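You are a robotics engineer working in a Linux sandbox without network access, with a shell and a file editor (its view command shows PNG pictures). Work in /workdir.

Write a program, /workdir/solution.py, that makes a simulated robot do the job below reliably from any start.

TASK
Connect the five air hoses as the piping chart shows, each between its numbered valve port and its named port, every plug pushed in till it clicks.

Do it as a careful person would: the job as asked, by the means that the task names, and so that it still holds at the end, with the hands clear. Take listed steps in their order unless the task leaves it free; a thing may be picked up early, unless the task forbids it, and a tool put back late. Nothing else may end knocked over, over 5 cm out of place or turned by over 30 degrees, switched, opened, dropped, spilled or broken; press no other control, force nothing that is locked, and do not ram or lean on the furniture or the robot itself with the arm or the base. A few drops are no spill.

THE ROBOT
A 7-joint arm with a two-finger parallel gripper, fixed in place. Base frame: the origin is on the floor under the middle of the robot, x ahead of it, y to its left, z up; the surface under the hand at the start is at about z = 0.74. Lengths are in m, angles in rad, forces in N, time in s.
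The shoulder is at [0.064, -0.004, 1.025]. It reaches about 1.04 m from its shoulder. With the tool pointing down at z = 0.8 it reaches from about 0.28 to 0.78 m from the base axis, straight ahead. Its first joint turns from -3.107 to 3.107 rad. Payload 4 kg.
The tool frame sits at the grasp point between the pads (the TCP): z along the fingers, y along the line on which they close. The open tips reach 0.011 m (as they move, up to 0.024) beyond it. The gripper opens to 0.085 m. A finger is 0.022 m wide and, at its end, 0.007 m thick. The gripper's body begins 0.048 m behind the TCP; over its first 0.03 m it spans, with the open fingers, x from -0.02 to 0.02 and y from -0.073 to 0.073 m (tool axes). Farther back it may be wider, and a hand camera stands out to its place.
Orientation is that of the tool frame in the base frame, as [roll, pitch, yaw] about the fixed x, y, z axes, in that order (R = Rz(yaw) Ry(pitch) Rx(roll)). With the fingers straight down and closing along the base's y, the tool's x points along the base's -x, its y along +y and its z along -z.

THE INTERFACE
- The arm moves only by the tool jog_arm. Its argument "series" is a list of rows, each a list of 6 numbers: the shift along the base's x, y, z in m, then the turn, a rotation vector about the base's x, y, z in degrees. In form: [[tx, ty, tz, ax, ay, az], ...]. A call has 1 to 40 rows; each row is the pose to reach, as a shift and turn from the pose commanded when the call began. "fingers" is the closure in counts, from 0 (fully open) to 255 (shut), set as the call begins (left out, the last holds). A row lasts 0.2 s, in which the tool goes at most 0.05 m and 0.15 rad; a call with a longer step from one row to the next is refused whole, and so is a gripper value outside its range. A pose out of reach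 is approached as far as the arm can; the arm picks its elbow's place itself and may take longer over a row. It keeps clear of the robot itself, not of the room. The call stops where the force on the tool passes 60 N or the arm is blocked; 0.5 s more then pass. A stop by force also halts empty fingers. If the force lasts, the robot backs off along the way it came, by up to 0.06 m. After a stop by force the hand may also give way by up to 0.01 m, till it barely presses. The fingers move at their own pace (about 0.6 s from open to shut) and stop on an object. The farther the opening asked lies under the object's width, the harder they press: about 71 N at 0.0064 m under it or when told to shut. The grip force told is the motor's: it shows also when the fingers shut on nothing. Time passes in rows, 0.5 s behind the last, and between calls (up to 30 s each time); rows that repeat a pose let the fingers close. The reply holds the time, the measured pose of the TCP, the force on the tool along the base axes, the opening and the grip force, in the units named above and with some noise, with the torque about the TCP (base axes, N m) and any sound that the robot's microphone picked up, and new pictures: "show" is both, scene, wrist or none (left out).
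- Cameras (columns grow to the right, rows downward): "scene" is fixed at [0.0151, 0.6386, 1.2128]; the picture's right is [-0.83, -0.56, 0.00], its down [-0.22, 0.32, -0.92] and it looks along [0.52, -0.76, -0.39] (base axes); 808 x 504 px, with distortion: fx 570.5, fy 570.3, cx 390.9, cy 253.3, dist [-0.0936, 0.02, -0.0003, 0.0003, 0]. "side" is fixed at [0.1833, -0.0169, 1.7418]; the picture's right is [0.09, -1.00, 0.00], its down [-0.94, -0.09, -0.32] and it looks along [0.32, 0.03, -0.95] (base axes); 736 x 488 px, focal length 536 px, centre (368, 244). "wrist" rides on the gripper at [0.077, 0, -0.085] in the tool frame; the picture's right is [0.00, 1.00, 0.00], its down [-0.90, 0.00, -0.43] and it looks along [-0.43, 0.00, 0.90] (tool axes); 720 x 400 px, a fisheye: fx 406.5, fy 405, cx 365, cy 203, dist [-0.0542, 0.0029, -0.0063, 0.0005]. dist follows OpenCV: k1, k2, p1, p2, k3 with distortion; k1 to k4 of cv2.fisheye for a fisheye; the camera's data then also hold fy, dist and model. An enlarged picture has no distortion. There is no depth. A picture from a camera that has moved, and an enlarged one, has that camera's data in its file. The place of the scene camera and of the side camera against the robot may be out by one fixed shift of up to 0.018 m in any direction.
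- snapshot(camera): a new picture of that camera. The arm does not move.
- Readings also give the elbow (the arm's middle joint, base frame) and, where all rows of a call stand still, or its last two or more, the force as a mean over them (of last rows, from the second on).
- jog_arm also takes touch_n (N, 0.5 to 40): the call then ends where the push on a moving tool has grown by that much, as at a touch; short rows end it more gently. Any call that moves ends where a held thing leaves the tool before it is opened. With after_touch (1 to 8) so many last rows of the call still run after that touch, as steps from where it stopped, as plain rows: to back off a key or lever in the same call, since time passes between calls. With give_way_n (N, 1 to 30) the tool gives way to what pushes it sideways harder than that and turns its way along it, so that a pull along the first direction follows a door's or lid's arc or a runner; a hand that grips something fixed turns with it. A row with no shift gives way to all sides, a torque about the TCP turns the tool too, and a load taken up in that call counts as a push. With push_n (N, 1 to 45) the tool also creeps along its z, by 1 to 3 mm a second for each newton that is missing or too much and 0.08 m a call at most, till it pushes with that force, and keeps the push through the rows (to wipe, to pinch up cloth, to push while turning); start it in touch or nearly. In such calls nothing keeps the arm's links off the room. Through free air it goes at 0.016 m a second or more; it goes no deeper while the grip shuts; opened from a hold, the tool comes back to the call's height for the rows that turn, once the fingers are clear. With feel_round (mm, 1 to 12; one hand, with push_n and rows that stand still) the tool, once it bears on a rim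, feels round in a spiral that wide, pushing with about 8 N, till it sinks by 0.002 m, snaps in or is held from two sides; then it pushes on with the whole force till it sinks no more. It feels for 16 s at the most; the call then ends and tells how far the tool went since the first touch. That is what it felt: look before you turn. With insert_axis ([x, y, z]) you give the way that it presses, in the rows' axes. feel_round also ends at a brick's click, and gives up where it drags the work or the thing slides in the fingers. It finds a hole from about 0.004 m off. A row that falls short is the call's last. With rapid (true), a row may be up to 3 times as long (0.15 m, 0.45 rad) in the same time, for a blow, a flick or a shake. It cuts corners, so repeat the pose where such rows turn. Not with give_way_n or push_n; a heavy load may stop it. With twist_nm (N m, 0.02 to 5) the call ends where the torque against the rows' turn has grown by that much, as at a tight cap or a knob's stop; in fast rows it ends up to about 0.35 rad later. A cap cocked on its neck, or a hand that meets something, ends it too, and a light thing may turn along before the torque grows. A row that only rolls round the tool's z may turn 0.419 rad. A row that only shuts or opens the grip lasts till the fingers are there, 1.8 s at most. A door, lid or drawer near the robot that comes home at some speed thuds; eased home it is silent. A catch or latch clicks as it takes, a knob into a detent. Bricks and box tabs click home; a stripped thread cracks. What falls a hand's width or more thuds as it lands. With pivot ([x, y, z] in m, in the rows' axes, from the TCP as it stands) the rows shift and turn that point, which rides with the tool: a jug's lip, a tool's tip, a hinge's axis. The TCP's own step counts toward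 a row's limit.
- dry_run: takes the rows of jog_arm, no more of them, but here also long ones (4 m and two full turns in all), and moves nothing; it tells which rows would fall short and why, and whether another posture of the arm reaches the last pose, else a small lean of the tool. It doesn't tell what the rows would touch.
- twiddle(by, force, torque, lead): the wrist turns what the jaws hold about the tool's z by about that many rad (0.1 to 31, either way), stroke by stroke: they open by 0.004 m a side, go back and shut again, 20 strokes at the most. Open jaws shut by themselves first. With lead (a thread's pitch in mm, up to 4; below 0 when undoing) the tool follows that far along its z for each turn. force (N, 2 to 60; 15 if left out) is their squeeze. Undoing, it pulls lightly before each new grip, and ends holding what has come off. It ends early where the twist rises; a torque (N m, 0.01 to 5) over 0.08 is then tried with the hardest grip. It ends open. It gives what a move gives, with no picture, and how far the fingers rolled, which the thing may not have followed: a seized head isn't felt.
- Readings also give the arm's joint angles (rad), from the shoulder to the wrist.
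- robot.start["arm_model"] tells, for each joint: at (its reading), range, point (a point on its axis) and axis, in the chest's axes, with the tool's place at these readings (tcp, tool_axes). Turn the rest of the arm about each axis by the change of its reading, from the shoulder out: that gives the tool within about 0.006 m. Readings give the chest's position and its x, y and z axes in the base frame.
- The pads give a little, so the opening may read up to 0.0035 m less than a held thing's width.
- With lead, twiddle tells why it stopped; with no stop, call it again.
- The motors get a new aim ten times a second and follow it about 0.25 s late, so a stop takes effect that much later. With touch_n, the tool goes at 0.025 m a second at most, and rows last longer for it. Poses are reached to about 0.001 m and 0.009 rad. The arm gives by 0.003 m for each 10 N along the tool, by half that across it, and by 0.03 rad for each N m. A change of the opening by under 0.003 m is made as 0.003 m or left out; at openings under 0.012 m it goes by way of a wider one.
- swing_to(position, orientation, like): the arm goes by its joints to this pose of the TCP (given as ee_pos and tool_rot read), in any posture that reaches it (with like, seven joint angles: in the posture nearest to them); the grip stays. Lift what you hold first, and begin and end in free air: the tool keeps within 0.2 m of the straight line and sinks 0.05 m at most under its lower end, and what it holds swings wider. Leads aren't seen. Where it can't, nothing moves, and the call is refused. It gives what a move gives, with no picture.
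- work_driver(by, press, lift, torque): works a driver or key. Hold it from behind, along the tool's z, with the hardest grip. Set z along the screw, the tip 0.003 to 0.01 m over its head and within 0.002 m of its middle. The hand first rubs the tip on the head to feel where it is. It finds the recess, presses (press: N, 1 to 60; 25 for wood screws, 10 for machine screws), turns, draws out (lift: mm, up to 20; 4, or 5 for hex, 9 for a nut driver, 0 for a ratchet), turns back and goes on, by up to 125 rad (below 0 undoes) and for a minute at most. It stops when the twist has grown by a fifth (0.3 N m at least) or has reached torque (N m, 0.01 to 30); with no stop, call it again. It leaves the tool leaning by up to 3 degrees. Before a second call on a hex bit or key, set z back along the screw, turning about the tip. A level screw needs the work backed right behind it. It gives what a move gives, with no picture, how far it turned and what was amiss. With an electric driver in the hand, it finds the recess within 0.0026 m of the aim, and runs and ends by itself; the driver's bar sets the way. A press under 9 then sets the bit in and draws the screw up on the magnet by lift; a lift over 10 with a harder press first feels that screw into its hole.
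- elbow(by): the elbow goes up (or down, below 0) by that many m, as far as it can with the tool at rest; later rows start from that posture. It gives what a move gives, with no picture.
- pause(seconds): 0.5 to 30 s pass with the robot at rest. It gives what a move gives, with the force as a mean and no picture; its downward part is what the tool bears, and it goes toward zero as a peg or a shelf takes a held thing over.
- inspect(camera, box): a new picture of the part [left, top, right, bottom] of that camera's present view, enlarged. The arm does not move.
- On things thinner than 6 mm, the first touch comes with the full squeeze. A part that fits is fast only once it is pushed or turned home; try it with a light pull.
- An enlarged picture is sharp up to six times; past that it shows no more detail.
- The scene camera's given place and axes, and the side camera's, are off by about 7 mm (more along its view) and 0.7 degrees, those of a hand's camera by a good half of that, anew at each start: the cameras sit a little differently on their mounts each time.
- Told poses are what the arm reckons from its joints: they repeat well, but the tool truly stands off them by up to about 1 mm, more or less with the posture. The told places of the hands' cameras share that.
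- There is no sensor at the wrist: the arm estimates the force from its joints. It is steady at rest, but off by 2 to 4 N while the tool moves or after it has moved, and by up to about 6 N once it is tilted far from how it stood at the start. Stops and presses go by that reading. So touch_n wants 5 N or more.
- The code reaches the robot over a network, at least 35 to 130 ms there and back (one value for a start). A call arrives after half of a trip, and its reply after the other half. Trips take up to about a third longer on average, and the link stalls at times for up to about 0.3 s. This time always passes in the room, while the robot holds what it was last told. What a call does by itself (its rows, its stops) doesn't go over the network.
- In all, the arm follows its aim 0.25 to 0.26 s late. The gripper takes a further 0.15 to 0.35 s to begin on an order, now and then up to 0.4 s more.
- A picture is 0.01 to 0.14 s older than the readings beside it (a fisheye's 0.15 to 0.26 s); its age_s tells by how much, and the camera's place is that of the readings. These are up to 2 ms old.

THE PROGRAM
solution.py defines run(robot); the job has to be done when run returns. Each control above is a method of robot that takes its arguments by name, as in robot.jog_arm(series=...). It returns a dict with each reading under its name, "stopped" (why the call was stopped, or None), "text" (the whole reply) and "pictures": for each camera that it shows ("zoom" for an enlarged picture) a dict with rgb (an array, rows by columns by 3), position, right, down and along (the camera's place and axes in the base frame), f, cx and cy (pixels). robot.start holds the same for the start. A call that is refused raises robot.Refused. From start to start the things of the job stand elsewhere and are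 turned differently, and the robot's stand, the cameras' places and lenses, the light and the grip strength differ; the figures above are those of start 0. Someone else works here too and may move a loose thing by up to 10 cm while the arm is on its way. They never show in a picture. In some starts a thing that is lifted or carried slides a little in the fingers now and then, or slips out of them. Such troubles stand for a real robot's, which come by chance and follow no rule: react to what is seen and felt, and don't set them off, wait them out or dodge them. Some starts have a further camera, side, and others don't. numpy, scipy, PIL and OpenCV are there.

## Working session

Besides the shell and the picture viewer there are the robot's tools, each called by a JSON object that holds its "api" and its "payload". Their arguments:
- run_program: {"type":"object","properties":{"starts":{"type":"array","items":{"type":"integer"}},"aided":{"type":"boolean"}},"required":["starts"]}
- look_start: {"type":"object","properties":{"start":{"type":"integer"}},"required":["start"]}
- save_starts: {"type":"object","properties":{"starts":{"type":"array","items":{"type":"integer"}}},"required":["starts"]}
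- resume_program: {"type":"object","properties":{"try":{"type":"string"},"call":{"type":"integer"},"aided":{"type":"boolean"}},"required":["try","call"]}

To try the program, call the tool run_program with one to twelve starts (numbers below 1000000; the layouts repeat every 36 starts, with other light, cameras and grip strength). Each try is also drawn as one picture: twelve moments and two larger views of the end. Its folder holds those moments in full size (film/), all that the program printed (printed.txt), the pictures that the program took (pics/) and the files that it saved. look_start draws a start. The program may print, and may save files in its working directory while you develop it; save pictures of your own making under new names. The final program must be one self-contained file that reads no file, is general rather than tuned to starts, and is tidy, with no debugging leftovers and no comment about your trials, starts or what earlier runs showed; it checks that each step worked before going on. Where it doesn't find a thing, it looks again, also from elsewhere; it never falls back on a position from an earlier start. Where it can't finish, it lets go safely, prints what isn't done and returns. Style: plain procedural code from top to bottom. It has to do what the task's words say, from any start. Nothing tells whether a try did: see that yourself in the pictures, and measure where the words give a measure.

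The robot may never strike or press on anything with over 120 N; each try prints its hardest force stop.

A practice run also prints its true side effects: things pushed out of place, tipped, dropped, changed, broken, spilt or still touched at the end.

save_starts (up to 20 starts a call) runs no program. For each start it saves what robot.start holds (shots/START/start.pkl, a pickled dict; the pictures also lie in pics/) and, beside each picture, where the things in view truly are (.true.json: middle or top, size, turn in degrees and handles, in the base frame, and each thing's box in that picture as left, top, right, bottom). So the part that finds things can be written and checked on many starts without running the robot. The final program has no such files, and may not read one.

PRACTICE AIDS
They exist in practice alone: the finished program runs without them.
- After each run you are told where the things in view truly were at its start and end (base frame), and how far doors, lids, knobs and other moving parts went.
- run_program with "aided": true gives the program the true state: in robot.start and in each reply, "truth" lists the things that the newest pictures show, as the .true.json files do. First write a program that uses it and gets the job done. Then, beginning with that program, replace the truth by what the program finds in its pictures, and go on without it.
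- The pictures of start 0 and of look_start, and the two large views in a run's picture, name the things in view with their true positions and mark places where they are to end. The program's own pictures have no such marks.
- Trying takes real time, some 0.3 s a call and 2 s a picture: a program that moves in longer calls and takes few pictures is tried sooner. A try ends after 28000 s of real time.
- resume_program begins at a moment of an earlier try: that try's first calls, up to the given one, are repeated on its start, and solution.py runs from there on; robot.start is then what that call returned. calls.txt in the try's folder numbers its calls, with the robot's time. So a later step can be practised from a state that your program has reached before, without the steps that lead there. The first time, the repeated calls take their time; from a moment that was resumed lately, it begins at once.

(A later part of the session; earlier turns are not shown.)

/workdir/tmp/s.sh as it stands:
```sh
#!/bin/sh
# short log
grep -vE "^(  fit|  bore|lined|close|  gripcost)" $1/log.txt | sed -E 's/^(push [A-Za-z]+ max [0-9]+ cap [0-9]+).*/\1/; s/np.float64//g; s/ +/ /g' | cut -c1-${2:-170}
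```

View /workdir/tmp/a.png

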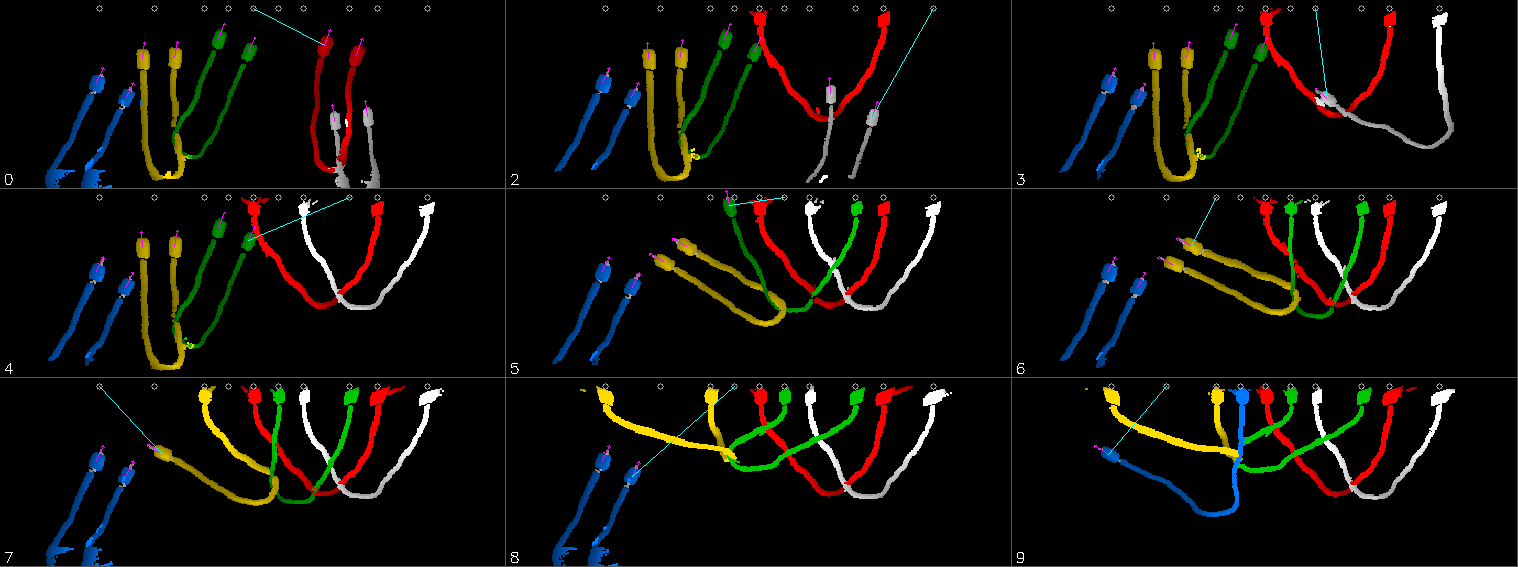

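View /workdir/tmp/b.png

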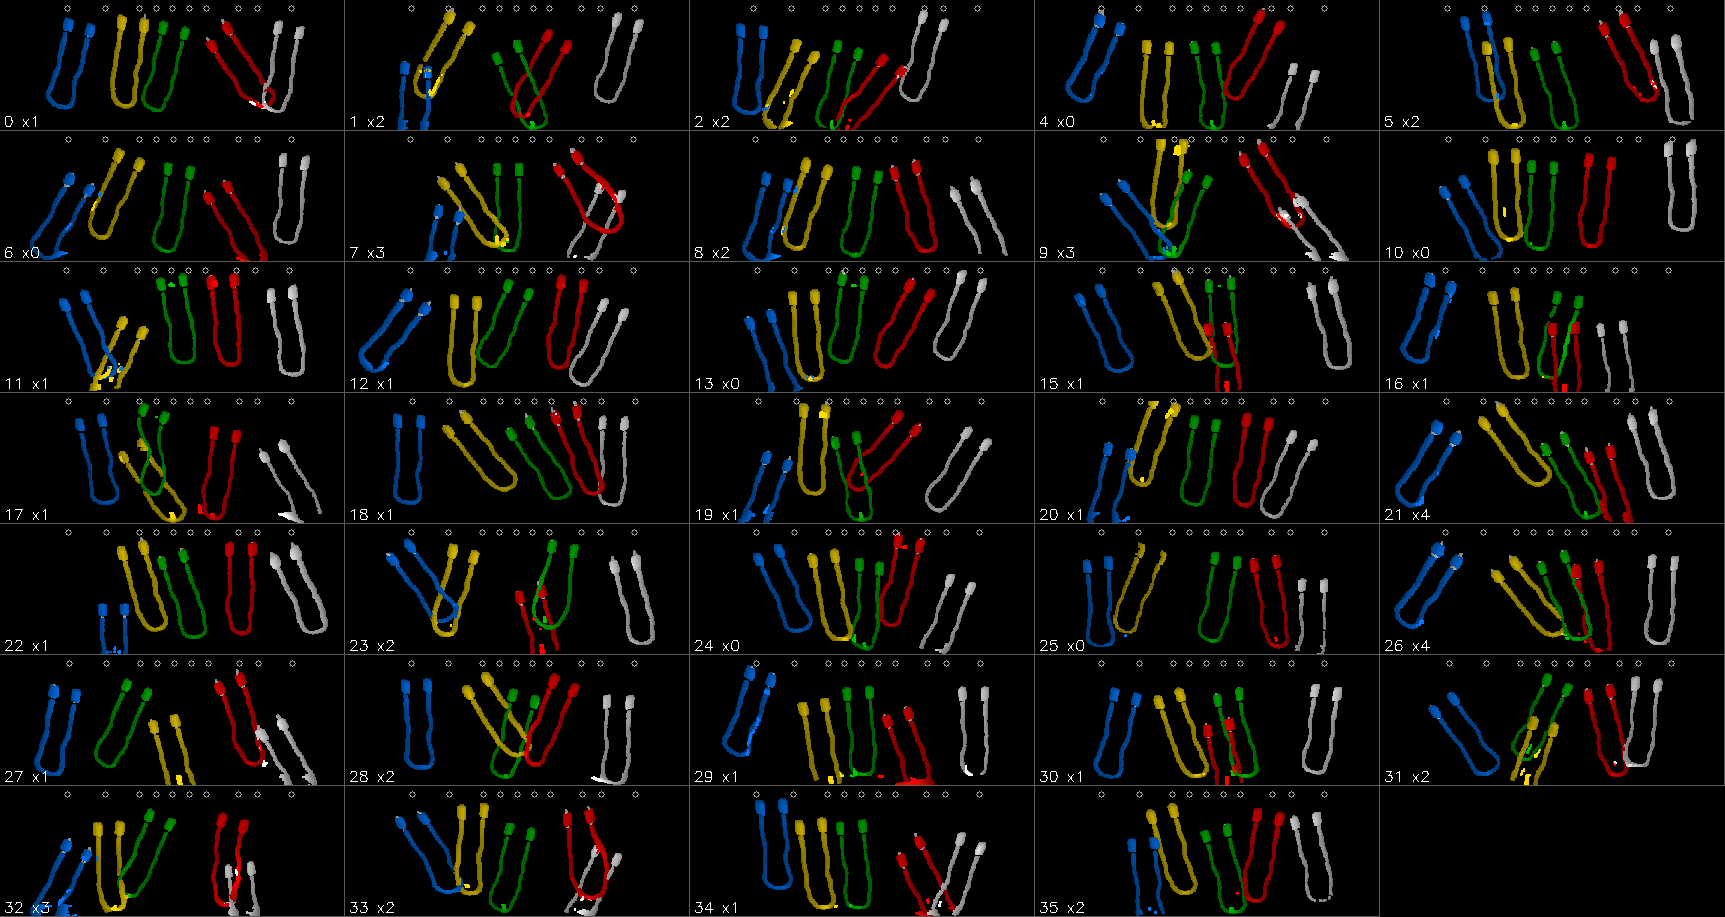

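{"api": "run_program", "payload": {"starts": [37,39,43,50,62,64,51,52,56,58]}}

```text
start 37: the program ran to its end; ended at 931 s after 401 calls; force stops 0; side effects: none; picture: runs/016_start37/film.png
truly, at the start (base frame, m): yellow hose middle [0.467, 0.266, 0.744]; yellow plug middle [0.595, 0.228, 0.748], turned -121.0 degrees; yellow plug middle [0.565, 0.176, 0.748], turned -121.0 degrees; blue hose middle [0.324, 0.328, 0.745]; blue plug middle [0.459, 0.349, 0.748], turned -96.0 degrees; blue plug middle [0.448, 0.287, 0.748], turned -89.0 degrees; red hose middle [0.416, 0.004, 0.747]; red plug middle [0.545, -0.033, 0.748], turned -120.0 degrees; red plug middle [0.514, -0.085, 0.748], turned -120.0 degrees; green hose middle [0.381, 0.026, 0.746]; green plug middle [0.484, 0.104, 0.748], turned -71.0 degrees; green plug middle [0.517, 0.048, 0.749], turned -67.0 degrees; white hose middle [0.456, -0.21, 0.744]; white plug middle [0.588, -0.217, 0.748], turned -106.0 degrees; white plug middle [0.571, -0.275, 0.748], turned -106.0 degrees
truly, at the end (base frame, m): yellow hose middle [0.485, 0.236, 0.767]; yellow plug middle [0.604, 0.33, 0.792], turned -90.0 degrees; yellow plug middle [0.604, 0.14, 0.792], turned -90.0 degrees; blue hose middle [0.48, 0.161, 0.768]; blue plug middle [0.604, 0.23, 0.792], turned -90.0 degrees; blue plug middle [0.604, 0.095, 0.792], turned -90.0 degrees; red hose middle [0.496, -0.069, 0.773]; red plug middle [0.604, 0.05, 0.792], turned -90.0 degrees; red plug middle [0.604, -0.175, 0.792], turned -90.0 degrees; green hose middle [0.482, -0.068, 0.769]; green plug middle [0.604, 0.005, 0.792], turned -90.0 degrees; green plug middle [0.604, -0.125, 0.792], turned -90.0 degrees; white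 hose middle [0.493, -0.154, 0.776]; white plug middle [0.604, -0.04, 0.792], turned -90.0 degrees; white plug middle [0.604, -0.265, 0.792], turned -90.0 degrees
All five hoses are connected.
rounds 10 surveys 10

start 39: the program ran to its end; ended at 1000 s after 408 calls; force stops 0; side effects: none; picture: runs/016_start39/film.png
truly, at the start (base frame, m): yellow hose middle [0.299, 0.461, 0.744]; yellow plug middle [0.329, 0.597, 0.748], turned -15.0 degrees; yellow plug middle [0.378, 0.56, 0.748], turned -30.0 degrees; blue hose middle [0.105, 0.661, 0.744]; blue plug middle [0.218, 0.732, 0.748], turned -71.0 degrees; blue plug middle [0.238, 0.675, 0.748], turned -71.0 degrees; red hose middle [0.471, 0.325, 0.744]; red plug middle [0.54, 0.439, 0.748], turned -44.0 degrees; red plug middle [0.583, 0.397, 0.748], turned -44.0 degrees; green hose middle [0.346, 0.376, 0.744]; green plug middle [0.418, 0.489, 0.748], turned -47.0 degrees; green plug middle [0.458, 0.444, 0.748], turned -47.0 degrees; white hose middle [0.445, 0.154, 0.744]; white plug middle [0.51, 0.27, 0.748], turned -42.0 degrees; white plug middle [0.554, 0.23, 0.748], turned -42.0 degrees
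truly, at the end (base frame, m): yellow hose middle [0.254, 0.574, 0.769]; yellow plug middle [0.265, 0.731, 0.792], turned -45.0 degrees; yellow plug middle [0.399, 0.597, 0.792], turned -45.0 degrees; blue hose middle [0.277, 0.552, 0.768]; blue plug middle [0.335, 0.661, 0.792], turned -45.0 degrees; blue plug middle [0.43, 0.565, 0.792], turned -46.0 degrees; red hose middle [0.462, 0.371, 0.767]; red plug middle [0.462, 0.533, 0.792], turned -44.0 degrees; red plug middle [0.622, 0.374, 0.792], turned -45.0 degrees; green hose middle [0.457, 0.364, 0.766]; green plug middle [0.494, 0.501, 0.792], turned -45.0 degrees; green plug middle [0.586, 0.409, 0.792], turned -45.0 degrees; white hose middle [0.525, 0.308, 0.77]; white plug middle [0.526, 0.469, 0.792], turned -45.0 degrees; white plug middle [0.685, 0.311, 0.792], turned -45.0 degrees
All five hoses are connected.
rounds 11 surveys 12

start 43: the program ran to its end; ended at 1035 s after 428 calls; force stops 0; side effects: none; picture: runs/016_start43/film.png
truly, at the start (base frame, m): yellow hose middle [0.411, -0.002, 0.746]; yellow plug middle [0.499, 0.095, 0.748], turned -53.0 degrees; yellow plug middle [0.536, 0.049, 0.748], turned -57.0 degrees; blue hose middle [0.293, 0.109, 0.743]; blue plug middle [0.426, 0.107, 0.748], turned -104.0 degrees; blue plug middle [0.412, 0.053, 0.749], turned -102.0 degrees; red hose middle [0.449, -0.313, 0.751]; red plug middle [0.535, -0.213, 0.748], turned -54.0 degrees; red plug middle [0.57, -0.261, 0.748], turned -54.0 degrees; green hose middle [0.409, -0.078, 0.744]; green plug middle [0.539, -0.048, 0.748], turned -88.0 degrees; green plug middle [0.538, -0.108, 0.748], turned -91.0 degrees; white hose middle [0.36, -0.299, 0.744];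 white plug middle [0.49, -0.325, 0.748], turned -114.0 degrees; white plug middle [0.465, -0.38, 0.748], turned -114.0 degrees
truly, at the end (base frame, m): yellow hose middle [0.485, 0.087, 0.767]; yellow plug middle [0.604, 0.18, 0.792], turned -90.0 degrees; yellow plug middle [0.604, -0.01, 0.792], turned -90.0 degrees; blue hose middle [0.48, 0.016, 0.767]; blue plug middle [0.604, 0.08, 0.792], turned -90.0 degrees; blue plug middle [0.604, -0.055, 0.792], turned -90.0 degrees; red hose middle [0.489, -0.218, 0.775]; red plug middle [0.604, -0.1, 0.792], turned -89.0 degrees; red plug middle [0.604, -0.325, 0.792], turned -90.0 degrees; green hose middle [0.479, -0.214, 0.769]; green plug middle [0.603, -0.145, 0.792], turned -90.0 degrees; green plug middle [0.604, -0.275, 0.792], turned -90.0 degrees; white hose middle [0.49, -0.303, 0.767]; white plug middle [0.604, -0.19, 0.792], turned -90.0 degrees; white plug middle [0.605, -0.415, 0.792], turned -90.0 degrees
All five hoses are connected.
rounds 10 surveys 10

start 50: the program ran to its end; ended at 1028 s after 425 calls; force stops 0; side effects: none; picture: runs/016_start50/film.png
truly, at the start (base frame, m): yellow hose middle [0.317, 0.051, 0.744]; yellow plug middle [0.434, 0.116, 0.748], turned -63.0 degrees; yellow plug middle [0.447, 0.064, 0.748], turned -75.0 degrees; blue hose middle [0.404, 0.172, 0.744]; blue plug middle [0.492, 0.272, 0.748], turned -54.0 degrees; blue plug middle [0.527, 0.224, 0.748], turned -54.0 degrees; red hose middle [0.367, -0.124, 0.744]; red plug middle [0.5, -0.119, 0.748], turned -101.0 degrees; red plug middle [0.489, -0.178, 0.748], turned -101.0 degrees; green hose middle [0.356, -0.018, 0.745]; green plug middle [0.489, 0.0, 0.748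], turned -90.0 degrees; green plug middle [0.481, -0.058, 0.748], turned -96.0 degrees; white hose middle [0.319, -0.31, 0.744]; white plug middle [0.441, -0.259, 0.748], turned -80.0 degrees; white plug middle [0.451, -0.318, 0.748], turned -80.0 degrees; piping chart middle [0.799, -0.073, 0.873], turned -93.0 degrees
truly, at the end (base frame, m): yellow hose middle [0.435, 0.134, 0.767]; yellow plug middle [0.554, 0.23, 0.792], turned -90.0 degrees; yellow plug middle [0.554, 0.04, 0.792], turned -90.0 degrees; blue hose middle [0.43, 0.063, 0.767]; blue plug middle [0.553, 0.13, 0.792], turned -90.0 degrees; blue plug middle [0.554, -0.005, 0.792], turned -90.0 degrees; red hose middle [0.439, -0.163, 0.766]; red plug middle [0.554, -0.05, 0.792], turned -90.0 degrees; red plug middle [0.554, -0.275, 0.792], turned -90.0 degrees; green hose middle [0.43, -0.164, 0.768]; green plug middle [0.554, -0.095, 0.792], turned -90.0 degrees; green plug middle [0.554, -0.225, 0.792], turned -90.0 degrees; white hose middle [0.439, -0.253, 0.768]; white plug middle [0.554, -0.14, 0.792], turned -90.0 degrees; white plug middle [0.554, -0.365, 0.792], turned -90.0 degrees
All five hoses are connected.
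rounds 11 surveys 11

start 62: the program ran to its end; ended at 1001 s after 433 calls; force stops 0; side effects: none; picture: runs/016_start62/film.png
truly, at the start (base frame, m): yellow hose middle [0.231, 0.429, 0.744]; yellow plug middle [0.215, 0.562, 0.748], turned -8.0 degrees; yellow plug middle [0.274, 0.553, 0.748], turned -9.0 degrees; blue hose middle [0.036, 0.669, 0.744]; blue plug middle [0.157, 0.725, 0.748], turned -78.0 degrees; blue plug middle [0.169, 0.666, 0.748], turned -78.0 degrees; red hose middle [0.326, 0.299, 0.744]; red plug middle [0.376, 0.422, 0.748], turned -35.0 degrees; red plug middle [0.425, 0.388, 0.748], turned -35.0 degrees; green hose middle [0.296, 0.364, 0.748]; green plug middle [0.315, 0.493, 0.748], turned -25.0 degrees; green plug middle [0.38, 0.471, 0.748], turned -24.0 degrees; white hose middle [0.46, 0.19, 0.744]; white plug middle [0.537, 0.298, 0.748], turned -48.0 degrees; white plug middle [0.577, 0.254, 0.748], turned -48.0 degrees
truly, at the end (base frame, m): yellow hose middle [0.185, 0.572, 0.769]; yellow plug middle [0.194, 0.731, 0.792], turned -45.0 degrees; yellow plug middle [0.328, 0.597, 0.792], turned -45.0 degrees; blue hose middle [0.211, 0.544, 0.768]; blue plug middle [0.265, 0.661, 0.792], turned -45.0 degrees; blue plug middle [0.36, 0.565, 0.792], turned -45.0 degrees; red hose middle [0.388, 0.374, 0.767]; red plug middle [0.392, 0.533, 0.792], turned -45.0 degrees; red plug middle [0.551, 0.374, 0.792], turned -46.0 degrees; green hose middle [0.387, 0.363, 0.765]; green plug middle [0.424, 0.502, 0.792], turned -45.0 degrees; green plug middle [0.516, 0.41, 0.792], turned -45.0 degrees; white hose middle [0.453, 0.309, 0.769]; white plug middle [0.456, 0.47, 0.792], turned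 -45.0 degrees; white plug middle [0.615, 0.311, 0.792], turned -45.0 degrees
All five hoses are connected.
rounds 10 surveys 10

start 64: the program ran to its end; ended at 1250 s after 521 calls; force stops 0; side effects: none; picture: runs/016_start64/film.png
truly, at the start (base frame, m): yellow hose middle [0.363, 0.414, 0.746]; yellow plug middle [0.36, 0.546, 0.748], turned -16.0 degrees; yellow plug middle [0.421, 0.535, 0.748], turned -10.0 degrees; blue hose middle [0.188, 0.558, 0.744]; blue plug middle [0.253, 0.674, 0.748], turned -42.0 degrees; blue plug middle [0.298, 0.634, 0.748], turned -42.0 degrees; red hose middle [0.435, 0.328, 0.747]; red plug middle [0.545, 0.405, 0.748], turned -68.0 degrees; red plug middle [0.565, 0.349, 0.748], turned -70.0 degrees; green hose middle [0.342, 0.366, 0.746]; green plug middle [0.441, 0.455, 0.748], turned -63.0 degrees; green plug middle [0.469, 0.402, 0.748], turned -61.0 degrees; white hose middle [0.532, 0.156, 0.744]; white plug middle [0.607, 0.266, 0.748], turned -47.0 degrees; white plug middle [0.647, 0.222, 0.748], turned -47.0 degrees
truly, at the end (base frame, m): yellow hose middle [0.368, 0.535, 0.789]; yellow plug middle [0.3, 0.696, 0.792], turned -44.0 degrees; yellow plug middle [0.435, 0.562, 0.792], turned -45.0 degrees; blue hose middle [0.329, 0.492, 0.767]; blue plug middle [0.371, 0.625, 0.792], turned -45.0 degrees; blue plug middle [0.466, 0.53, 0.792], turned -45.0 degrees; red hose middle [0.496, 0.337, 0.769]; red plug middle [0.498, 0.498, 0.792], turned -45.0 degrees; red plug middle [0.657, 0.339, 0.792], turned -45.0 degrees; green hose middle [0.469, 0.421, 0.795]; green plug middle [0.53, 0.466, 0.792], turned 80.0 degrees; green plug middle [0.621, 0.374, 0.792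], turned -46.0 degrees; white hose middle [0.561, 0.273, 0.768]; white plug middle [0.562, 0.434, 0.792], turned -45.0 degrees; white plug middle [0.721, 0.275, 0.792], turned -45.0 degrees; piping chart middle [0.701, 0.621, 0.873], turned -44.0 degrees
All five hoses are connected.
rounds 14 surveys 15

start 51: the program ran to its end; ended at 1185 s after 479 calls; force stops 0; side effects: none; picture: runs/016_start51/film.png
truly, at the start (base frame, m): yellow hose middle [0.465, 0.057, 0.744]; yellow plug middle [0.568, 0.137, 0.748], turned -61.0 degrees; yellow plug middle [0.598, 0.084, 0.748], turned -61.0 degrees; blue hose middle [0.432, 0.265, 0.744]; blue plug middle [0.539, 0.344, 0.748], turned -66.0 degrees; blue plug middle [0.563, 0.289, 0.748], turned -66.0 degrees; red hose middle [0.333, -0.049, 0.745]; red plug middle [0.459, 0.0, 0.748], turned -75.0 degrees; red plug middle [0.46, -0.05, 0.748], turned -77.0 degrees; green hose middle [0.449, -0.041, 0.745]; green plug middle [0.575, -0.001, 0.748], turned -86.0 degrees; green plug middle [0.582, -0.06, 0.748], turned -86.0 degrees; white hose middle [0.442, -0.335, 0.744]; white plug middle [0.56, -0.274, 0.748], turned -76.0 degrees; white plug middle [0.575, -0.332, 0.748], turned -76.0 degrees
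truly, at the end (base frame, m): yellow hose middle [0.486, 0.184, 0.765]; yellow plug middle [0.604, 0.28, 0.792], turned -89.0 degrees; yellow plug middle [0.604, 0.09, 0.792], turned -90.0 degrees; blue hose middle [0.48, 0.112, 0.768]; blue plug middle [0.604, 0.18, 0.792], turned -90.0 degrees; blue plug middle [0.604, 0.045, 0.792], turned -90.0 degrees; red hose middle [0.488, -0.115, 0.77]; red plug middle [0.604, 0.0, 0.792], turned -89.0 degrees; red plug middle [0.604, -0.224, 0.792], turned -90.0 degrees; green hose middle [0.481, -0.108, 0.764]; green plug middle [0.604, -0.045, 0.792], turned -90.0 degrees; green plug middle [0.604, -0.175, 0.792], turned -90.0 degrees; white hose middle [0.49, -0.208, 0.767]; white plug middle [0.604, -0.09, 0.792], turned -89.0 degrees; white plug middle [0.604, -0.315, 0.792], turned -90.0 degrees; piping chart middle [0.834, -0.065, 0.873], turned -96.0 degrees
All five hoses are connected.
rounds 11 surveys 17

start 52: the program ran to its end; ended at 1131 s after 485 calls; force stops 0; side effects: none; picture: runs/016_start52/film.png
truly, at the start (base frame, m): yellow hose middle [0.294, 0.372, 0.744]; yellow plug middle [0.347, 0.494, 0.748], turned -36.0 degrees; yellow plug middle [0.395, 0.459, 0.748], turned -36.0 degrees; blue hose middle [0.158, 0.567, 0.744]; blue plug middle [0.263, 0.648, 0.748], turned -65.0 degrees; blue plug middle [0.288, 0.593, 0.748], turned -65.0 degrees; red hose middle [0.339, 0.206, 0.746]; red plug middle [0.402, 0.323, 0.748], turned -41.0 degrees; red plug middle [0.447, 0.284, 0.748], turned -41.0 degrees; green hose middle [0.375, 0.286, 0.752]; green plug middle [0.468, 0.374, 0.748], turned -56.0 degrees; green plug middle [0.502, 0.324, 0.748], turned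 -56.0 degrees; white hose middle [0.438, 0.109, 0.744]; white plug middle [0.491, 0.231, 0.748], turned -37.0 degrees; white plug middle [0.539, 0.195, 0.748], turned -37.0 degrees
truly, at the end (base frame, m): yellow hose middle [0.291, 0.466, 0.769]; yellow plug middle [0.3, 0.625, 0.792], turned -45.0 degrees; yellow plug middle [0.434, 0.491, 0.792], turned -45.0 degrees; blue hose middle [0.317, 0.438, 0.768]; blue plug middle [0.371, 0.555, 0.792], turned -45.0 degrees; blue plug middle [0.466, 0.459, 0.792], turned -45.0 degrees; red hose middle [0.497, 0.264, 0.773]; red plug middle [0.498, 0.427, 0.792], turned -44.0 degrees; red plug middle [0.657, 0.268, 0.792], turned -45.0 degrees; green hose middle [0.493, 0.267, 0.776]; green plug middle [0.53, 0.396, 0.792], turned -45.0 degrees; green plug middle [0.622, 0.304, 0.792], turned -45.0 degrees; white hose middle [0.564, 0.2, 0.766]; white plug middle [0.562, 0.364, 0.792], turned -44.0 degrees; white plug middle [0.721, 0.205, 0.792], turned -45.0 degrees
All five hoses are connected.
rounds 11 surveys 13

start 56: the program ran to its end; ended at 1749 s after 657 calls; force stops 0; side effects: none; picture: runs/016_start56/film.png
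truly, at the start (base frame, m): yellow hose middle [0.487, 0.212, 0.744]; yellow plug middle [0.621, 0.194, 0.748], turned -115.0 degrees; yellow plug middle [0.595, 0.14, 0.748], turned -115.0 degrees; blue hose middle [0.359, 0.321, 0.744]; blue plug middle [0.492, 0.318, 0.748], turned -104.0 degrees; blue plug middle [0.477, 0.26, 0.748], turned -104.0 degrees; red hose middle [0.435, -0.058, 0.744]; red plug middle [0.569, -0.052, 0.748], turned -99.0 degrees; red plug middle [0.557, -0.111, 0.748], turned -102.0 degrees; green hose middle [0.43, 0.079, 0.744]; green plug middle [0.562, 0.088, 0.748], turned -99.0 degrees; green plug middle [0.553, 0.029, 0.748], turned -99.0 degrees; white hose middle [0.395, -0.147, 0.744]; white plug middle [0.523, -0.174, 0.748], turned -117.0 degrees; white plug middle [0.501, -0.23, 0.748], turned -121.0 degrees
truly, at the end (base frame, m): yellow hose middle [0.489, 0.214, 0.768]; yellow plug middle [0.604, 0.33, 0.792], turned -89.0 degrees; yellow plug middle [0.604, 0.14, 0.792], turned -90.0 degrees; blue hose middle [0.482, 0.174, 0.769]; blue plug middle [0.604, 0.23, 0.792], turned -90.0 degrees; blue plug middle [0.604, 0.095, 0.792], turned -91.0 degrees; red hose middle [0.492, -0.079, 0.769]; red plug middle [0.604, 0.05, 0.792], turned -90.0 degrees; red plug middle [0.604, -0.175, 0.792], turned -90.0 degrees; green hose middle [0.48, -0.055, 0.769]; green plug middle [0.604, 0.005, 0.792], turned -90.0 degrees; green plug middle [0.604, -0.125, 0.792], turned -90.0 degrees; white hose middle [0.495, -0.127, 0.77]; white plug middle [0.604, -0.04, 0.792], turned -90.0 degrees; white plug middle [0.604, -0.265, 0.792], turned -91.0 degrees
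All five hoses are connected.
rounds 20 surveys 35

start 58: the program ran to its end; ended at 1042 s after 451 calls; force stops 0; side effects: none; picture: runs/016_start58/film.png
truly, at the start (base frame, m): yellow hose middle [0.262, 0.438, 0.744]; yellow plug middle [0.297, 0.567, 0.748], turned -28.0 degrees; yellow plug middle [0.35, 0.538, 0.748], turned -28.0 degrees; blue hose middle [0.086, 0.384, 0.742]; blue plug middle [0.155, 0.498, 0.748], turned -45.0 degrees; blue plug middle [0.198, 0.456, 0.748], turned -45.0 degrees; red hose middle [0.439, 0.259, 0.744]; red plug middle [0.51, 0.372, 0.748], turned -45.0 degrees; red plug middle [0.552, 0.329, 0.748], turned -45.0 degrees; green hose middle [0.325, 0.345, 0.744]; green plug middle [0.356, 0.474, 0.748], turned -27.0 degrees; green plug middle [0.41, 0.447, 0.748], turned -27.0 degrees; white hose middle [0.555, 0.131, 0.744]; white plug middle [0.572, 0.263, 0.748], turned -21.0 degrees; white plug middle [0.628, 0.242, 0.748], turned -21.0 degrees
truly, at the end (base frame, m): yellow hose middle [0.211, 0.546, 0.765]; yellow plug middle [0.229, 0.696, 0.792], turned -45.0 degrees; yellow plug middle [0.364, 0.562, 0.792], turned -45.0 degrees; blue hose middle [0.25, 0.501, 0.768]; blue plug middle [0.3, 0.625, 0.792], turned -45.0 degrees; blue plug middle [0.395, 0.53, 0.792], turned -45.0 degrees; red hose middle [0.426, 0.336, 0.767]; red plug middle [0.427, 0.498, 0.792], turned -45.0 degrees; red plug middle [0.586, 0.339, 0.792], turned -46.0 degrees; green hose middle [0.415, 0.334, 0.769]; green plug middle [0.459, 0.466, 0.792], turned -45.0 degrees; green plug middle [0.551, 0.374, 0.792], turned -45.0 degrees; white hose middle [0.492, 0.271, 0.768]; white plug middle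 [0.491, 0.434, 0.792], turned -45.0 degrees; white plug middle [0.65, 0.275, 0.792], turned -45.0 degrees
All five hoses are connected.
rounds 11 surveys 11
```

```bash
cd /workdir; python tmp/sum.py 016; sh tmp/s.sh runs/016_start56 200 | grep -E "^(==|choice)"
```

```text
016_start37 y2:22 y0(2.1):16 w9:23 w6:22 r4:15 r8:33 g7:27 g5:23 b3:15 b1:13 | seat fit>=0.47 x 0.1..1.1 no=0 | surveys 10 cpu 132.
016_start39 r8:23 r4 r4:13 g7:17 g5:14 b3:13 b1:17 y0:14 y2:21 w9:19 w6:16 | seat fit>=0.47 x -0.4..1.3 no=0 | surveys 12 cpu 137.
      2:  ! stopped in row 8: the held thing left the tool; the commande None [ -48.9 -115.8 848.8] [-0.9 -0.3 -1.5]
      11: UNDER
016_start43 r8:F27:26 r4:13 w9:23 w6:25 g7:17 g5:14 b3:19 b1:15 y0:22 y2:15 | seat fit>=0.46 x 0.1..1.6 no=0 | surveys 10 cpu 139.
016_start50 r4:19 r8:24 w9:17 w6:26 g7:17 g5:25 b3:20 b1:13 y2:20 y0(1.6) y0:23 | seat fit>=0.49 x 0.1..1.3 no=0 | surveys 11 cpu 137.
      3: UNDER
      4: UNDER
      9: lined w 0.0161 None q [0.204, 0.707, -0.545, 1.904, -2.093, -0.597, -1.482]
      9:  shift [-60. 0. 0.]
016_start51 y0:20 y2:21 g7:16 g5:20 w6:15 w9:14 b3(1.1):20 b1:21 r4(1.4) r4(1.2):17 r8:F29:28 | seat fit>=0.46 x -0.1..1.2 no=0 | surveys 17 cpu 175.
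      13: grasp True cost 1.37 lean 0.14 open 0.024 side [8.5 8.5 0. ] slide [34.4 20.5 0. ] w 0.0075 dz [-0.3 -0.3 0.2]
016_start52 w6:20 w9:18 b3:21 b1:25 y2:23 y0:21 g7:F28:33 g5:20 r4 r4:16 r8:F28:37 | seat fit>=0.48 x 0.6..1.7 no=0 | surveys 13 cpu 144.
      9:  ! stopped in row 6: the force on the tool changed by as much a None [-136.2 -38.8 774.6] [0.6 0.1 2.2]
      9: grasp False cost 1.00 lean 0.31 open 0.024 side [0. 0. 0.] slide [14.1 14.1 0. ] w 0.0245 dz [13.5 12.1 8. ]
016_start56 w6:13 w9:13 y0 r8:22 g7:27 g5(2.4):19 r4(3.4) r4(1.4):23 y0 y0 y0(1.3) b3(1.8) b3 b3 y0 y0:22 y2:15 b3 b3:11 b1:14 | seat fit>=0.46 x 0.5..1.4 no=0 | surveys 35 cpu 336.
      5: close None
      13: DRAW 3.41 (array([-69.8, -4.6, -1.8]), 'astride', False, 'twist 0.12')
      13: grasp True cost 3.41 lean 0.60 open 0.018 side [0. 0. 0.] slide [0. 0. 0.] w 0.0033 dz [ 0.1 0.2 -0.1]
      13:  shift [-40.6 -44.2 0. ]
      13:  dragged to [-159.1 -154.3 794.3] w 0.0033 [-1.5 -1. 0.3]
      16: DRAW 0.12 (array([0., 0., 0.]), 'astride', False, 'twist -3.14')
      16: grasp True cost 0.12 lean 0.35 open 0.024 side [0. 0. 0.] slide [0. 0. 0.] w 0.0045 dz [ 0.1 -0.4 -0.6]
      16:  shift [-79.9 -3.9 0. ]
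      16:  dragged to [-75.1 101.5 772.2] w 0.0045 [-1.4 -1.1 0.3]
      18: close None
      18: DRAW 0.56 (array([16., -0., 0.]), 'astride', False, 'twist -3.14')
      18: grasp False cost 0.56 lean 0.10 open 0.024 side [0. 0. 0.] slide [0. 0. 0.] w 0.024 dz [-6.7 0.8 95.1]
      18:  dragged to [-90.3 116.2 860.5] w 0.024 [-0.7 -0.3 0.5]
      20: close None
      20: DRAW 1.29 (array([16., -0., 0.]), 'astride', False, 'twist -3.44')
      20: grasp False cost 1.29 lean 0.35 open 0.031 side [0. 0. 0.] slide [0. 0. 0.] w 0.0303 dz [ -9.9 12.6 100.2]
      20:  dragged to [-91.5 128.2 866.9] w 0.0303 [-0.2 -0.5 0. ]
      22: DRAW 1.81 (array([-93.8, -4.5, -2.7]), 'astride', False, 'twist 0.08')
      22: grasp True cost 1.81 lean 0.10 open 0.018 side [0. 0. 0.] slide [0. 0. 0.] w 0.0045 dz [0.7 0.3 0. ]
      22:  shift [51.6 30.6 0. ]
      22:  dragged to [-181.2 260. 770.2] w 0.0045 [-1.6 -0.4 0.5]
      24: grasp False cost 0.00 lean 0.31 open 0.024 side [0. 0. 0.] slide [ 0. -0. 0.] w 0.0237 dz [ -3.1 -3.6 104.6]
      26: grasp False cost 0.00 lean 0.32 open 0.024 side [0. 0. 0.] slide [ 0. -0. 0.] w 0.024 dz [-23.4 2.3 138.7]
      28: close None
      28: DRAW 0.38 (array([-16., 0., 0.]), 'astride', False, 'twist 0.00')
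      28: grasp True cost 0.38 lean 0.35 open 0.024 side [0. 0. 0.] slide [0. 0. 0.] w 0.0045 dz [-0.2 -0.4 -0.1]
      28:  shift [-99.9 -4.4 0. ]
      28:  dragged to [-147.4 161.9 777.7] w 0.0045 [-0.1 1.5 0. ]
      32: DRAW 0.46 (array([0., 0., 0.]), 'astride', False, 'twist 0.30')
      32:  shift [ -0.7 -60. 0. ]
      32:  dragged to [-99.8 158.1 769.1] w 0.0159 [-0.3 0.8 -0. ]
016_start58 r4:19 r8:F28:29 w6:19 w9:15 g7:24 g5:23 y2:23 b3:24 b1:19 y0(1.0) y0:22 | seat fit>=0.44 x -0.3..0.9 no=0 | surveys 11 cpu 138.
      9: DRAW 1.04 (array([-26., -0., 0.]), 'astride', False, 'twist 0.00')
      9: grasp True cost 1.04 lean 0.60 open 0.024 side [ -0. -12. 0.] slide [0. 0. 0.] w 0.0039 dz [-0.2 0.2 0.8]
      9:  shift [-99. 84.3 0. ]
      9:  dragged to [-146.4 236.3 792.1] w 0.0039 [ 2.1 -1.7 -1.3]
      9:  ! stopped in row 9: the force on the tool changed by as much a None [-151.5 227.1 840.7] [ 4.9 -3.3 -1. ]
016_start62 g7:28 g5:17 r8:F29:34 r4:14 w6:21 w9:21 b3:17 b1:25 y2:19 y0(1.6):22 | seat fit>=0.46 x 0.3..1.0 no=0 | surveys 10 cpu 123.
      3: UNDER
016_start64 r4:22 r8:F26:37 w6:21 w9:22 y0:22 y2(2.5):23 b3:12 b1(6.1) b1:20 g7(2.4) g7 g7(1.1):22 g5 g5:14 | seat fit>=0.49 x -0.0..1.5 no=0 | surveys 15 cpu 178.
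      8: DRAW 6.13 (array([-16., -0., 0.]), 'astride', False, 'twist 0.00')
      8:  shift [-59.4 8.1 0. ]
      8:  dragged to [-117.5 302.3 793. ] w 0.0158 [ 0.3 0.5 -1.4]
      10: grasp True cost 2.37 lean 0.31 open 0.028 side [0. 0. 0.] slide [ 23. -55.4 0. ] w 0.0076 dz [-0.2 -0.1 0.6]
      11: DRAW 0.00 (array([0., 0., 0.]), 'astride', False, 'twist 3.14')
      11:  shift [ 93. -36.9 0. ]
      11:  dragged to [-141.4 8.6 770.3] w 0.0158 [ 0.7 0.5 -1.2]
      13: DRAW 0.82 (array([0., 0., 0.]), 'astride', True, 'twist 0.00')
      13:  shift [-39.4 -6.8 0. ]
      13:  dragged to [-103.5 -72.7 779.1] w 0.0158 [ 2.9 0.1 -2. ]
      13:  ! stopped in row 9: the force on the tool changed by as much a None [-109.9 -74.7 826. ] [ 4.2 -3.5 -4.4]
== step 0 t 69.5 calls 17 y(-19,90,9 -25° 1.6) b(-125,268,8 -10° 1.6) b(-139,210,8 -10° 1.6) r(-47,-103,11 -10° 1.6) r(-59,-161,9 -10° 1.6) g(-53,38,9 -5° 1.6) g(-63,-21,9 -10° 1.6) w(-113,-279,11 -35
== step 1 t 87.9 calls 22 y(-21,88,13 10° 1.6) y(-65,110,8 145° 1.3) b(-139,210,11 -10° 1.7) b(-123,268,9 -10° 1.6) r(-47,-103,9 -5° 1.6) r(-57,-161,9 -14° 1.6) g(-61,-21,9 -5° 1.6) g(-55,38,12 -10° 1
choice white [ -92. -224. 752.5] port 6 failures 0
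== step 2 t 172.7 calls 54 y(-19,90,9 -20° 1.6) b(-125,268,8 -20° 1.7) b(-139,210,8 -10° 1.6) r(-57,-161,8 -10° 1.6) r(-45,-103,9 -5° 1.6) g(-61,-21,9 -5° 1.6) g(-53,38,9 -5° 1.6) w(-113,-279,9 -45° 1
== step 3 t 191.4 calls 59 y(-21,86,13 5° 1.6) y(-65,110,8 145° 1.2) b(-139,210,11 -10° 1.6) b(-123,266,9 -10° 1.6) r(-59,-161,12 -10° 1.6) r(-47,-103,14 -10° 1.5) g(-53,38,11 -14° 1.6) g(-63,-21,12 -
choice white [-114. -280. 752.5] port 9 failures 0
== step 4 t 271.2 calls 91 y(-21,90,11 -20° 1.6) b(-125,268,8 -14° 1.6) b(-139,210,9 -20° 1.5) r(-59,-161,9 -14° 1.6) r(-47,-101,11 -10° 1.5) g(-61,-21,9 -10° 1.6) g(-53,38,9 -5° 1.6)
== step 5 t 288.8 calls 96 y(-19,86,12 5° 1.6) y(-27,160,8 -20° 1.2) b(-123,268,8 -10° 1.6) b(-139,208,12 -10° 1.6) r(-59,-161,11 -10° 1.6) r(-47,-103,12 -5° 1.5) g(-63,-21,11 -10° 1.6) g(-55,36,12 -5
choice yellow [-28. 160. 748.] port 0 failures 0
== step 6 t 328.1 calls 104 y(-19,90,9 -25° 1.6) b(-125,268,8 -14° 1.7) b(-139,210,9 -14° 1.5) r(-59,-161,9 -10° 1.6) r(-47,-101,9 -10° 1.6) g(-63,-21,9 -10° 1.6) g(-53,38,9 -5° 1.6)
== step 7 t 347.2 calls 109 y(-21,86,15 5° 1.6) y(-65,110,8 145° 1.2) b(-139,210,11 -10° 1.7) b(-125,268,9 -10° 1.6) r(-57,-161,9 -10° 1.6) r(-45,-103,11 -5° 1.5) g(-63,-21,11 -10° 1.6) g(-55,38,13 -1
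choice red [ -58. -162. 749.5] port 8 failures 0
== step 8 t 432.9 calls 143 y(-19,90,9 -25° 1.6) b(-125,268,8 -14° 1.6) b(-139,210,9 -10° 1.5) r(-43,-101,9 -5° 1.6) g(-61,-21,9 -10° 1.6) g(-53,38,9 -5° 1.6)
== step 9 t 451.8 calls 148 y(-21,90,12 -29° 1.5) y(-27,160,8 -20° 1.2) b(-139,210,11 -10° 1.7) b(-123,268,9 -14° 1.6) r(-43,-103,12 0° 1.4) g(-63,-21,11 -10° 1.6) g(-55,38,12 -5° 1.6)
choice green [-64. -22. 751.] port 7 failures 0
== step 10 t 544.1 calls 185 y(-19,90,9 -25° 1.6) b(-125,268,8 -14° 1.7) b(-139,208,9 -10° 1.5) r(-43,-101,9 -5° 1.5) g(-51,36,8 29° 1.6)
== step 11 t 562.1 calls 190 y(-21,90,12 -29° 1.5) y(-65,110,8 145° 1.2) b(-139,210,11 -10° 1.6) b(-123,266,9 -20° 1.6) r(-43,-103,14 5° 1.3) g(-51,36,11 29° 1.7)
choice green [-52. 36. 751.] port 5 failures 0
== step 12 t 650.6 calls 225 y(-19,90,9 -25° 1.6) b(-125,266,8 -20° 1.7) b(-139,208,9 -14° 1.5) r(-43,-101,8 5° 1.5)
== step 13 t 669.7 calls 230 y(-21,90,12 -29° 1.6) y(-27,158,8 -20° 1.2) b(-125,266,11 -14° 1.7) b(-139,208,14 -10° 1.6) r(-43,-103,12 5° 1.4)
choice red [ -44. -104. 752.5] port 4 failures 0
== step 14 t 730.0 calls 247 y(-19,90,9 -25° 1.6) y(-29,160,8 -14° 1.1) b(-125,268,8 -20° 1.7) b(-139,210,9 -14° 1.5) r(-83,-121,9 14° 1.6)
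choice red [ -84. -122. 749.5] port 4 failures 0
== step 15 t 826.6 calls 285 y(-19,90,9 -25° 1.6) b(-123,268,8 -14° 1.7) b(-139,210,9 -10° 1.5)
== step 16 t 845.2 calls 290 y(-17,90,11 -25° 1.5) y(-55,106,8 150° 1.2) b(-139,210,11 -10° 1.7) b(-123,266,9 -14° 1.6)
choice yellow [-56. 106. 748.] port 0 failures 0
== step 17 t 915.7 calls 308 y(-33,80,8 -29° 1.6) b(-125,268,8 -10° 1.6) b(-139,210,8 -10° 1.6)
== step 18 t 933.9 calls 313 y(-33,76,12 -10° 1.5) y(-69,104,8 140° 1.2) b(-125,268,9 -10° 1.6) b(-139,208,12 -10° 1.6)
choice yellow [-70. 104. 748.] port 0 failures 1
== step 19 t 989.9 calls 327 y(-33,80,9 -29° 1.6) b(-125,268,8 -10° 1.6) b(-139,208,9 -14° 1.6)
== step 20 t 1008.1 calls 332 y(-35,78,12 -29° 1.6) y(-65,100,9 140° 1.2) b(-125,266,9 -20° 1.6) b(-141,208,12 -14° 1.5)
choice yellow [-66. 100. 749.5] port 0 failures 2
== step 21 t 1067.0 calls 346 y(-33,80,9 -29° 1.6) b(-125,268,8 -14° 1.7) b(-139,210,9 -10° 1.6)
== step 22 t 1084.0 calls 351 y(-33,78,12 -25° 1.5) y(-69,104,8 140° 1.2) b(-139,210,11 -10° 1.7) b(-123,266,9 -10° 1.6)
choice blue [-140. 210. 751.] port 3 failures 0
== step 23 t 1138.8 calls 368 y(-33,80,8 -29° 1.6) b(-101,216,8 -25° 1.7) b(-119,268,8 -29° 1.7)
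== step 24 t 1157.3 calls 373 y(-35,76,12 -29° 1.5) y(-71,104,8 140° 1.3) b(-99,216,11 -20° 1.6) b(-117,268,9 -25° 1.6)
choice blue [-100. 216. 751.] port 3 failures 0
== step 25 t 1191.8 calls 386 y(-31,80,8 -29° 1.6) b(-101,218,8 -25° 1.7) b(-119,268,8 -25° 1.7)
== step 26 t 1210.4 calls 391 y(-33,78,12 -29° 1.5) y(-65,100,8 140° 1.2) b(-99,216,9 -25° 1.7) b(-119,266,9 -29° 1.6)
choice blue [-100. 216. 749.5] port 3 failures 1
== step 27 t 1242.5 calls 404 y(-33,80,9 -29° 1.6) b(-99,216,8 -25° 1.7) b(-119,268,8 -29° 1.7)
== step 28 t 1260.3 calls 409 y(-31,80,11 -25° 1.5) y(-29,160,8 -20° 1.2) b(-119,268,9 -29° 1.7) b(-101,218,9 -25° 1.6)
choice yellow [-30. 160. 748.] port 0 failures 1
== step 29 t 1327.7 calls 427 y(-67,152,8 -5° 1.6) y(-43,84,8 -5° 1.6) b(-101,218,8 -20° 1.7) b(-119,268,8 -29° 1.7)
choice yellow [-68. 152. 748.] port 0 failures 0
== step 30 t 1411.2 calls 461 y(-43,86,8 -29° 1.6) b(-101,218,8 -25° 1.7) b(-119,268,8 -29° 1.4)
choice yellow [-44. 86. 748.] port 2 failures 0
== step 31 t 1489.2 calls 493 b(-99,216,8 -25° 1.7)
== step 32 t 1506.5 calls 498 b(-101,216,11 -25° 1.6) b(-119,268,8 -29° 1.6)
choice blue [-102. 216. 751.] port 3 failures 2
== step 33 t 1559.6 calls 515 b(-101,158,8 -14° 1.6) b(-111,266,8 -10° 1.3)
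choice blue [-102. 158. 748.] port 3 failures 0
== step 34 t 1641.1 calls 547 b(-99,274,8 35° 1.5)
choice blue [-100. 274. 748.] port 1 failures 0
```

```bash
cd /workdir && head -5 runs/016_start56/calls.txt | cut -c1-400; awk '$1>=316 && $1<=345' runs/016_start56/calls.txt | cut -c1-260; awk '/== step 18/,/== step 19/' runs/016_start56/log.txt | cut -c1-200; grep -E "^lined" runs/016_start56/log.txt | sed -E 's/.* q //'
```

```text
1 18.1 s swing_to
2 19.7 s jog_arm
3 22.1 s jog_arm
4 25.1 s jog_arm
5 27.1 s jog_arm
316 865.8 s inspect
317 878.2 s jog_arm
318 879.6 s jog_arm
319 883.8 s jog_arm
320 885.9 s jog_arm
321 887.9 s jog_arm
322 888.0 s snapshot
323 889.6 s jog_arm
324 892.0 s jog_arm
325 892.1 s snapshot
326 893.9 s jog_arm
327 898.3 s jog_arm
328 902.8 s jog_arm
329 902.9 s snapshot
330 905.5 s jog_arm
331 907.3 s jog_arm
332 910.0 s jog_arm
333 912.9 s jog_arm
334 915.7 s jog_arm
335 922.7 s jog_arm
336 925.5 s jog_arm
337 929.4 s jog_arm
338 932.2 s jog_arm
339 933.9 s jog_arm
340 945.0 s jog_arm
341 946.4 s jog_arm
342 946.5 s inspect
343 954.2 s jog_arm
344 954.3 s inspect
345 967.4 s jog_arm
== step 18 t 933.9 calls 313 y(-33,76,12 -10° 1.5) y(-69,104,8 140° 1.2) b(-125,268,9 -10° 1.6) b(-139,208,12 -10° 1.6)
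choice yellow [-70. 104. 748.] port 0 failures 1
  fit 0.19 [-5.5  0.4 -0.9] [-14.5  -5.1   7.9]
  fit 0.25 [-4.3 -0.5 -4.8] [-13.2  -8.6   9. ]
  fit 0.19 [ 0.6 -5.4 -4.1] [-18.3  -7.   10. ]
  fit 0.21 [-6.1 -0.1 -1.1] [-12.8  -3.7   7.8]
  fit 0.25 [-6.6  5.1 -1.7] [29.5 -3.9 14.9]
  fit 0.18 [ 0.  -1.8 -0.4] [11.9  2.8  8.8]
close None
  gripcost 17.12
DRAW 0.56 (array([16., -0.,  0.]), 'astride', False, 'twist -3.14')
grasp False cost 0.56 lean 0.10 open 0.024 side [0. 0. 0.] slide [0. 0. 0.] w 0.024 dz [-6.7  0.8 95.1]
  dragged to [-90.3 116.2 860.5] w 0.024 [-0.7 -0.3  0.5]

== step 19 t 989.9 calls 327 y(-33,80,9 -29° 1.6) b(-125,268,8 -10° 1.6) b(-139,208,9 -14° 1.6)
[-0.585, 0.752, -0.735, 1.951, -2.025, -0.511, -0.901]
[-1.208, 1.147, -1.25, 1.665, -1.874, -0.958, -0.368]
[-0.911, 0.833, -0.813, 1.827, -2.164, -0.571, -0.443]
[-0.941, 0.946, -1.066, 1.883, -1.869, -0.749, -0.77]
[-0.688, 0.935, -1.1, 2.11, -1.4, -0.787, -1.517]
[0.168, 0.585, 0.042, 2.124, -1.21, -0.042, -2.061]
[1.304, 1.127, 1.257, 1.573, -1.155, 0.991, -2.988]
[1.124, 1.358, 1.669, 1.918, -1.555, 1.379, -2.314]
[0.934, 0.901, 1.138, 1.962, -1.283, 0.785, -2.258]
[1.164, 0.972, 1.133, 1.784, -1.14, 0.815, -2.726]
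```

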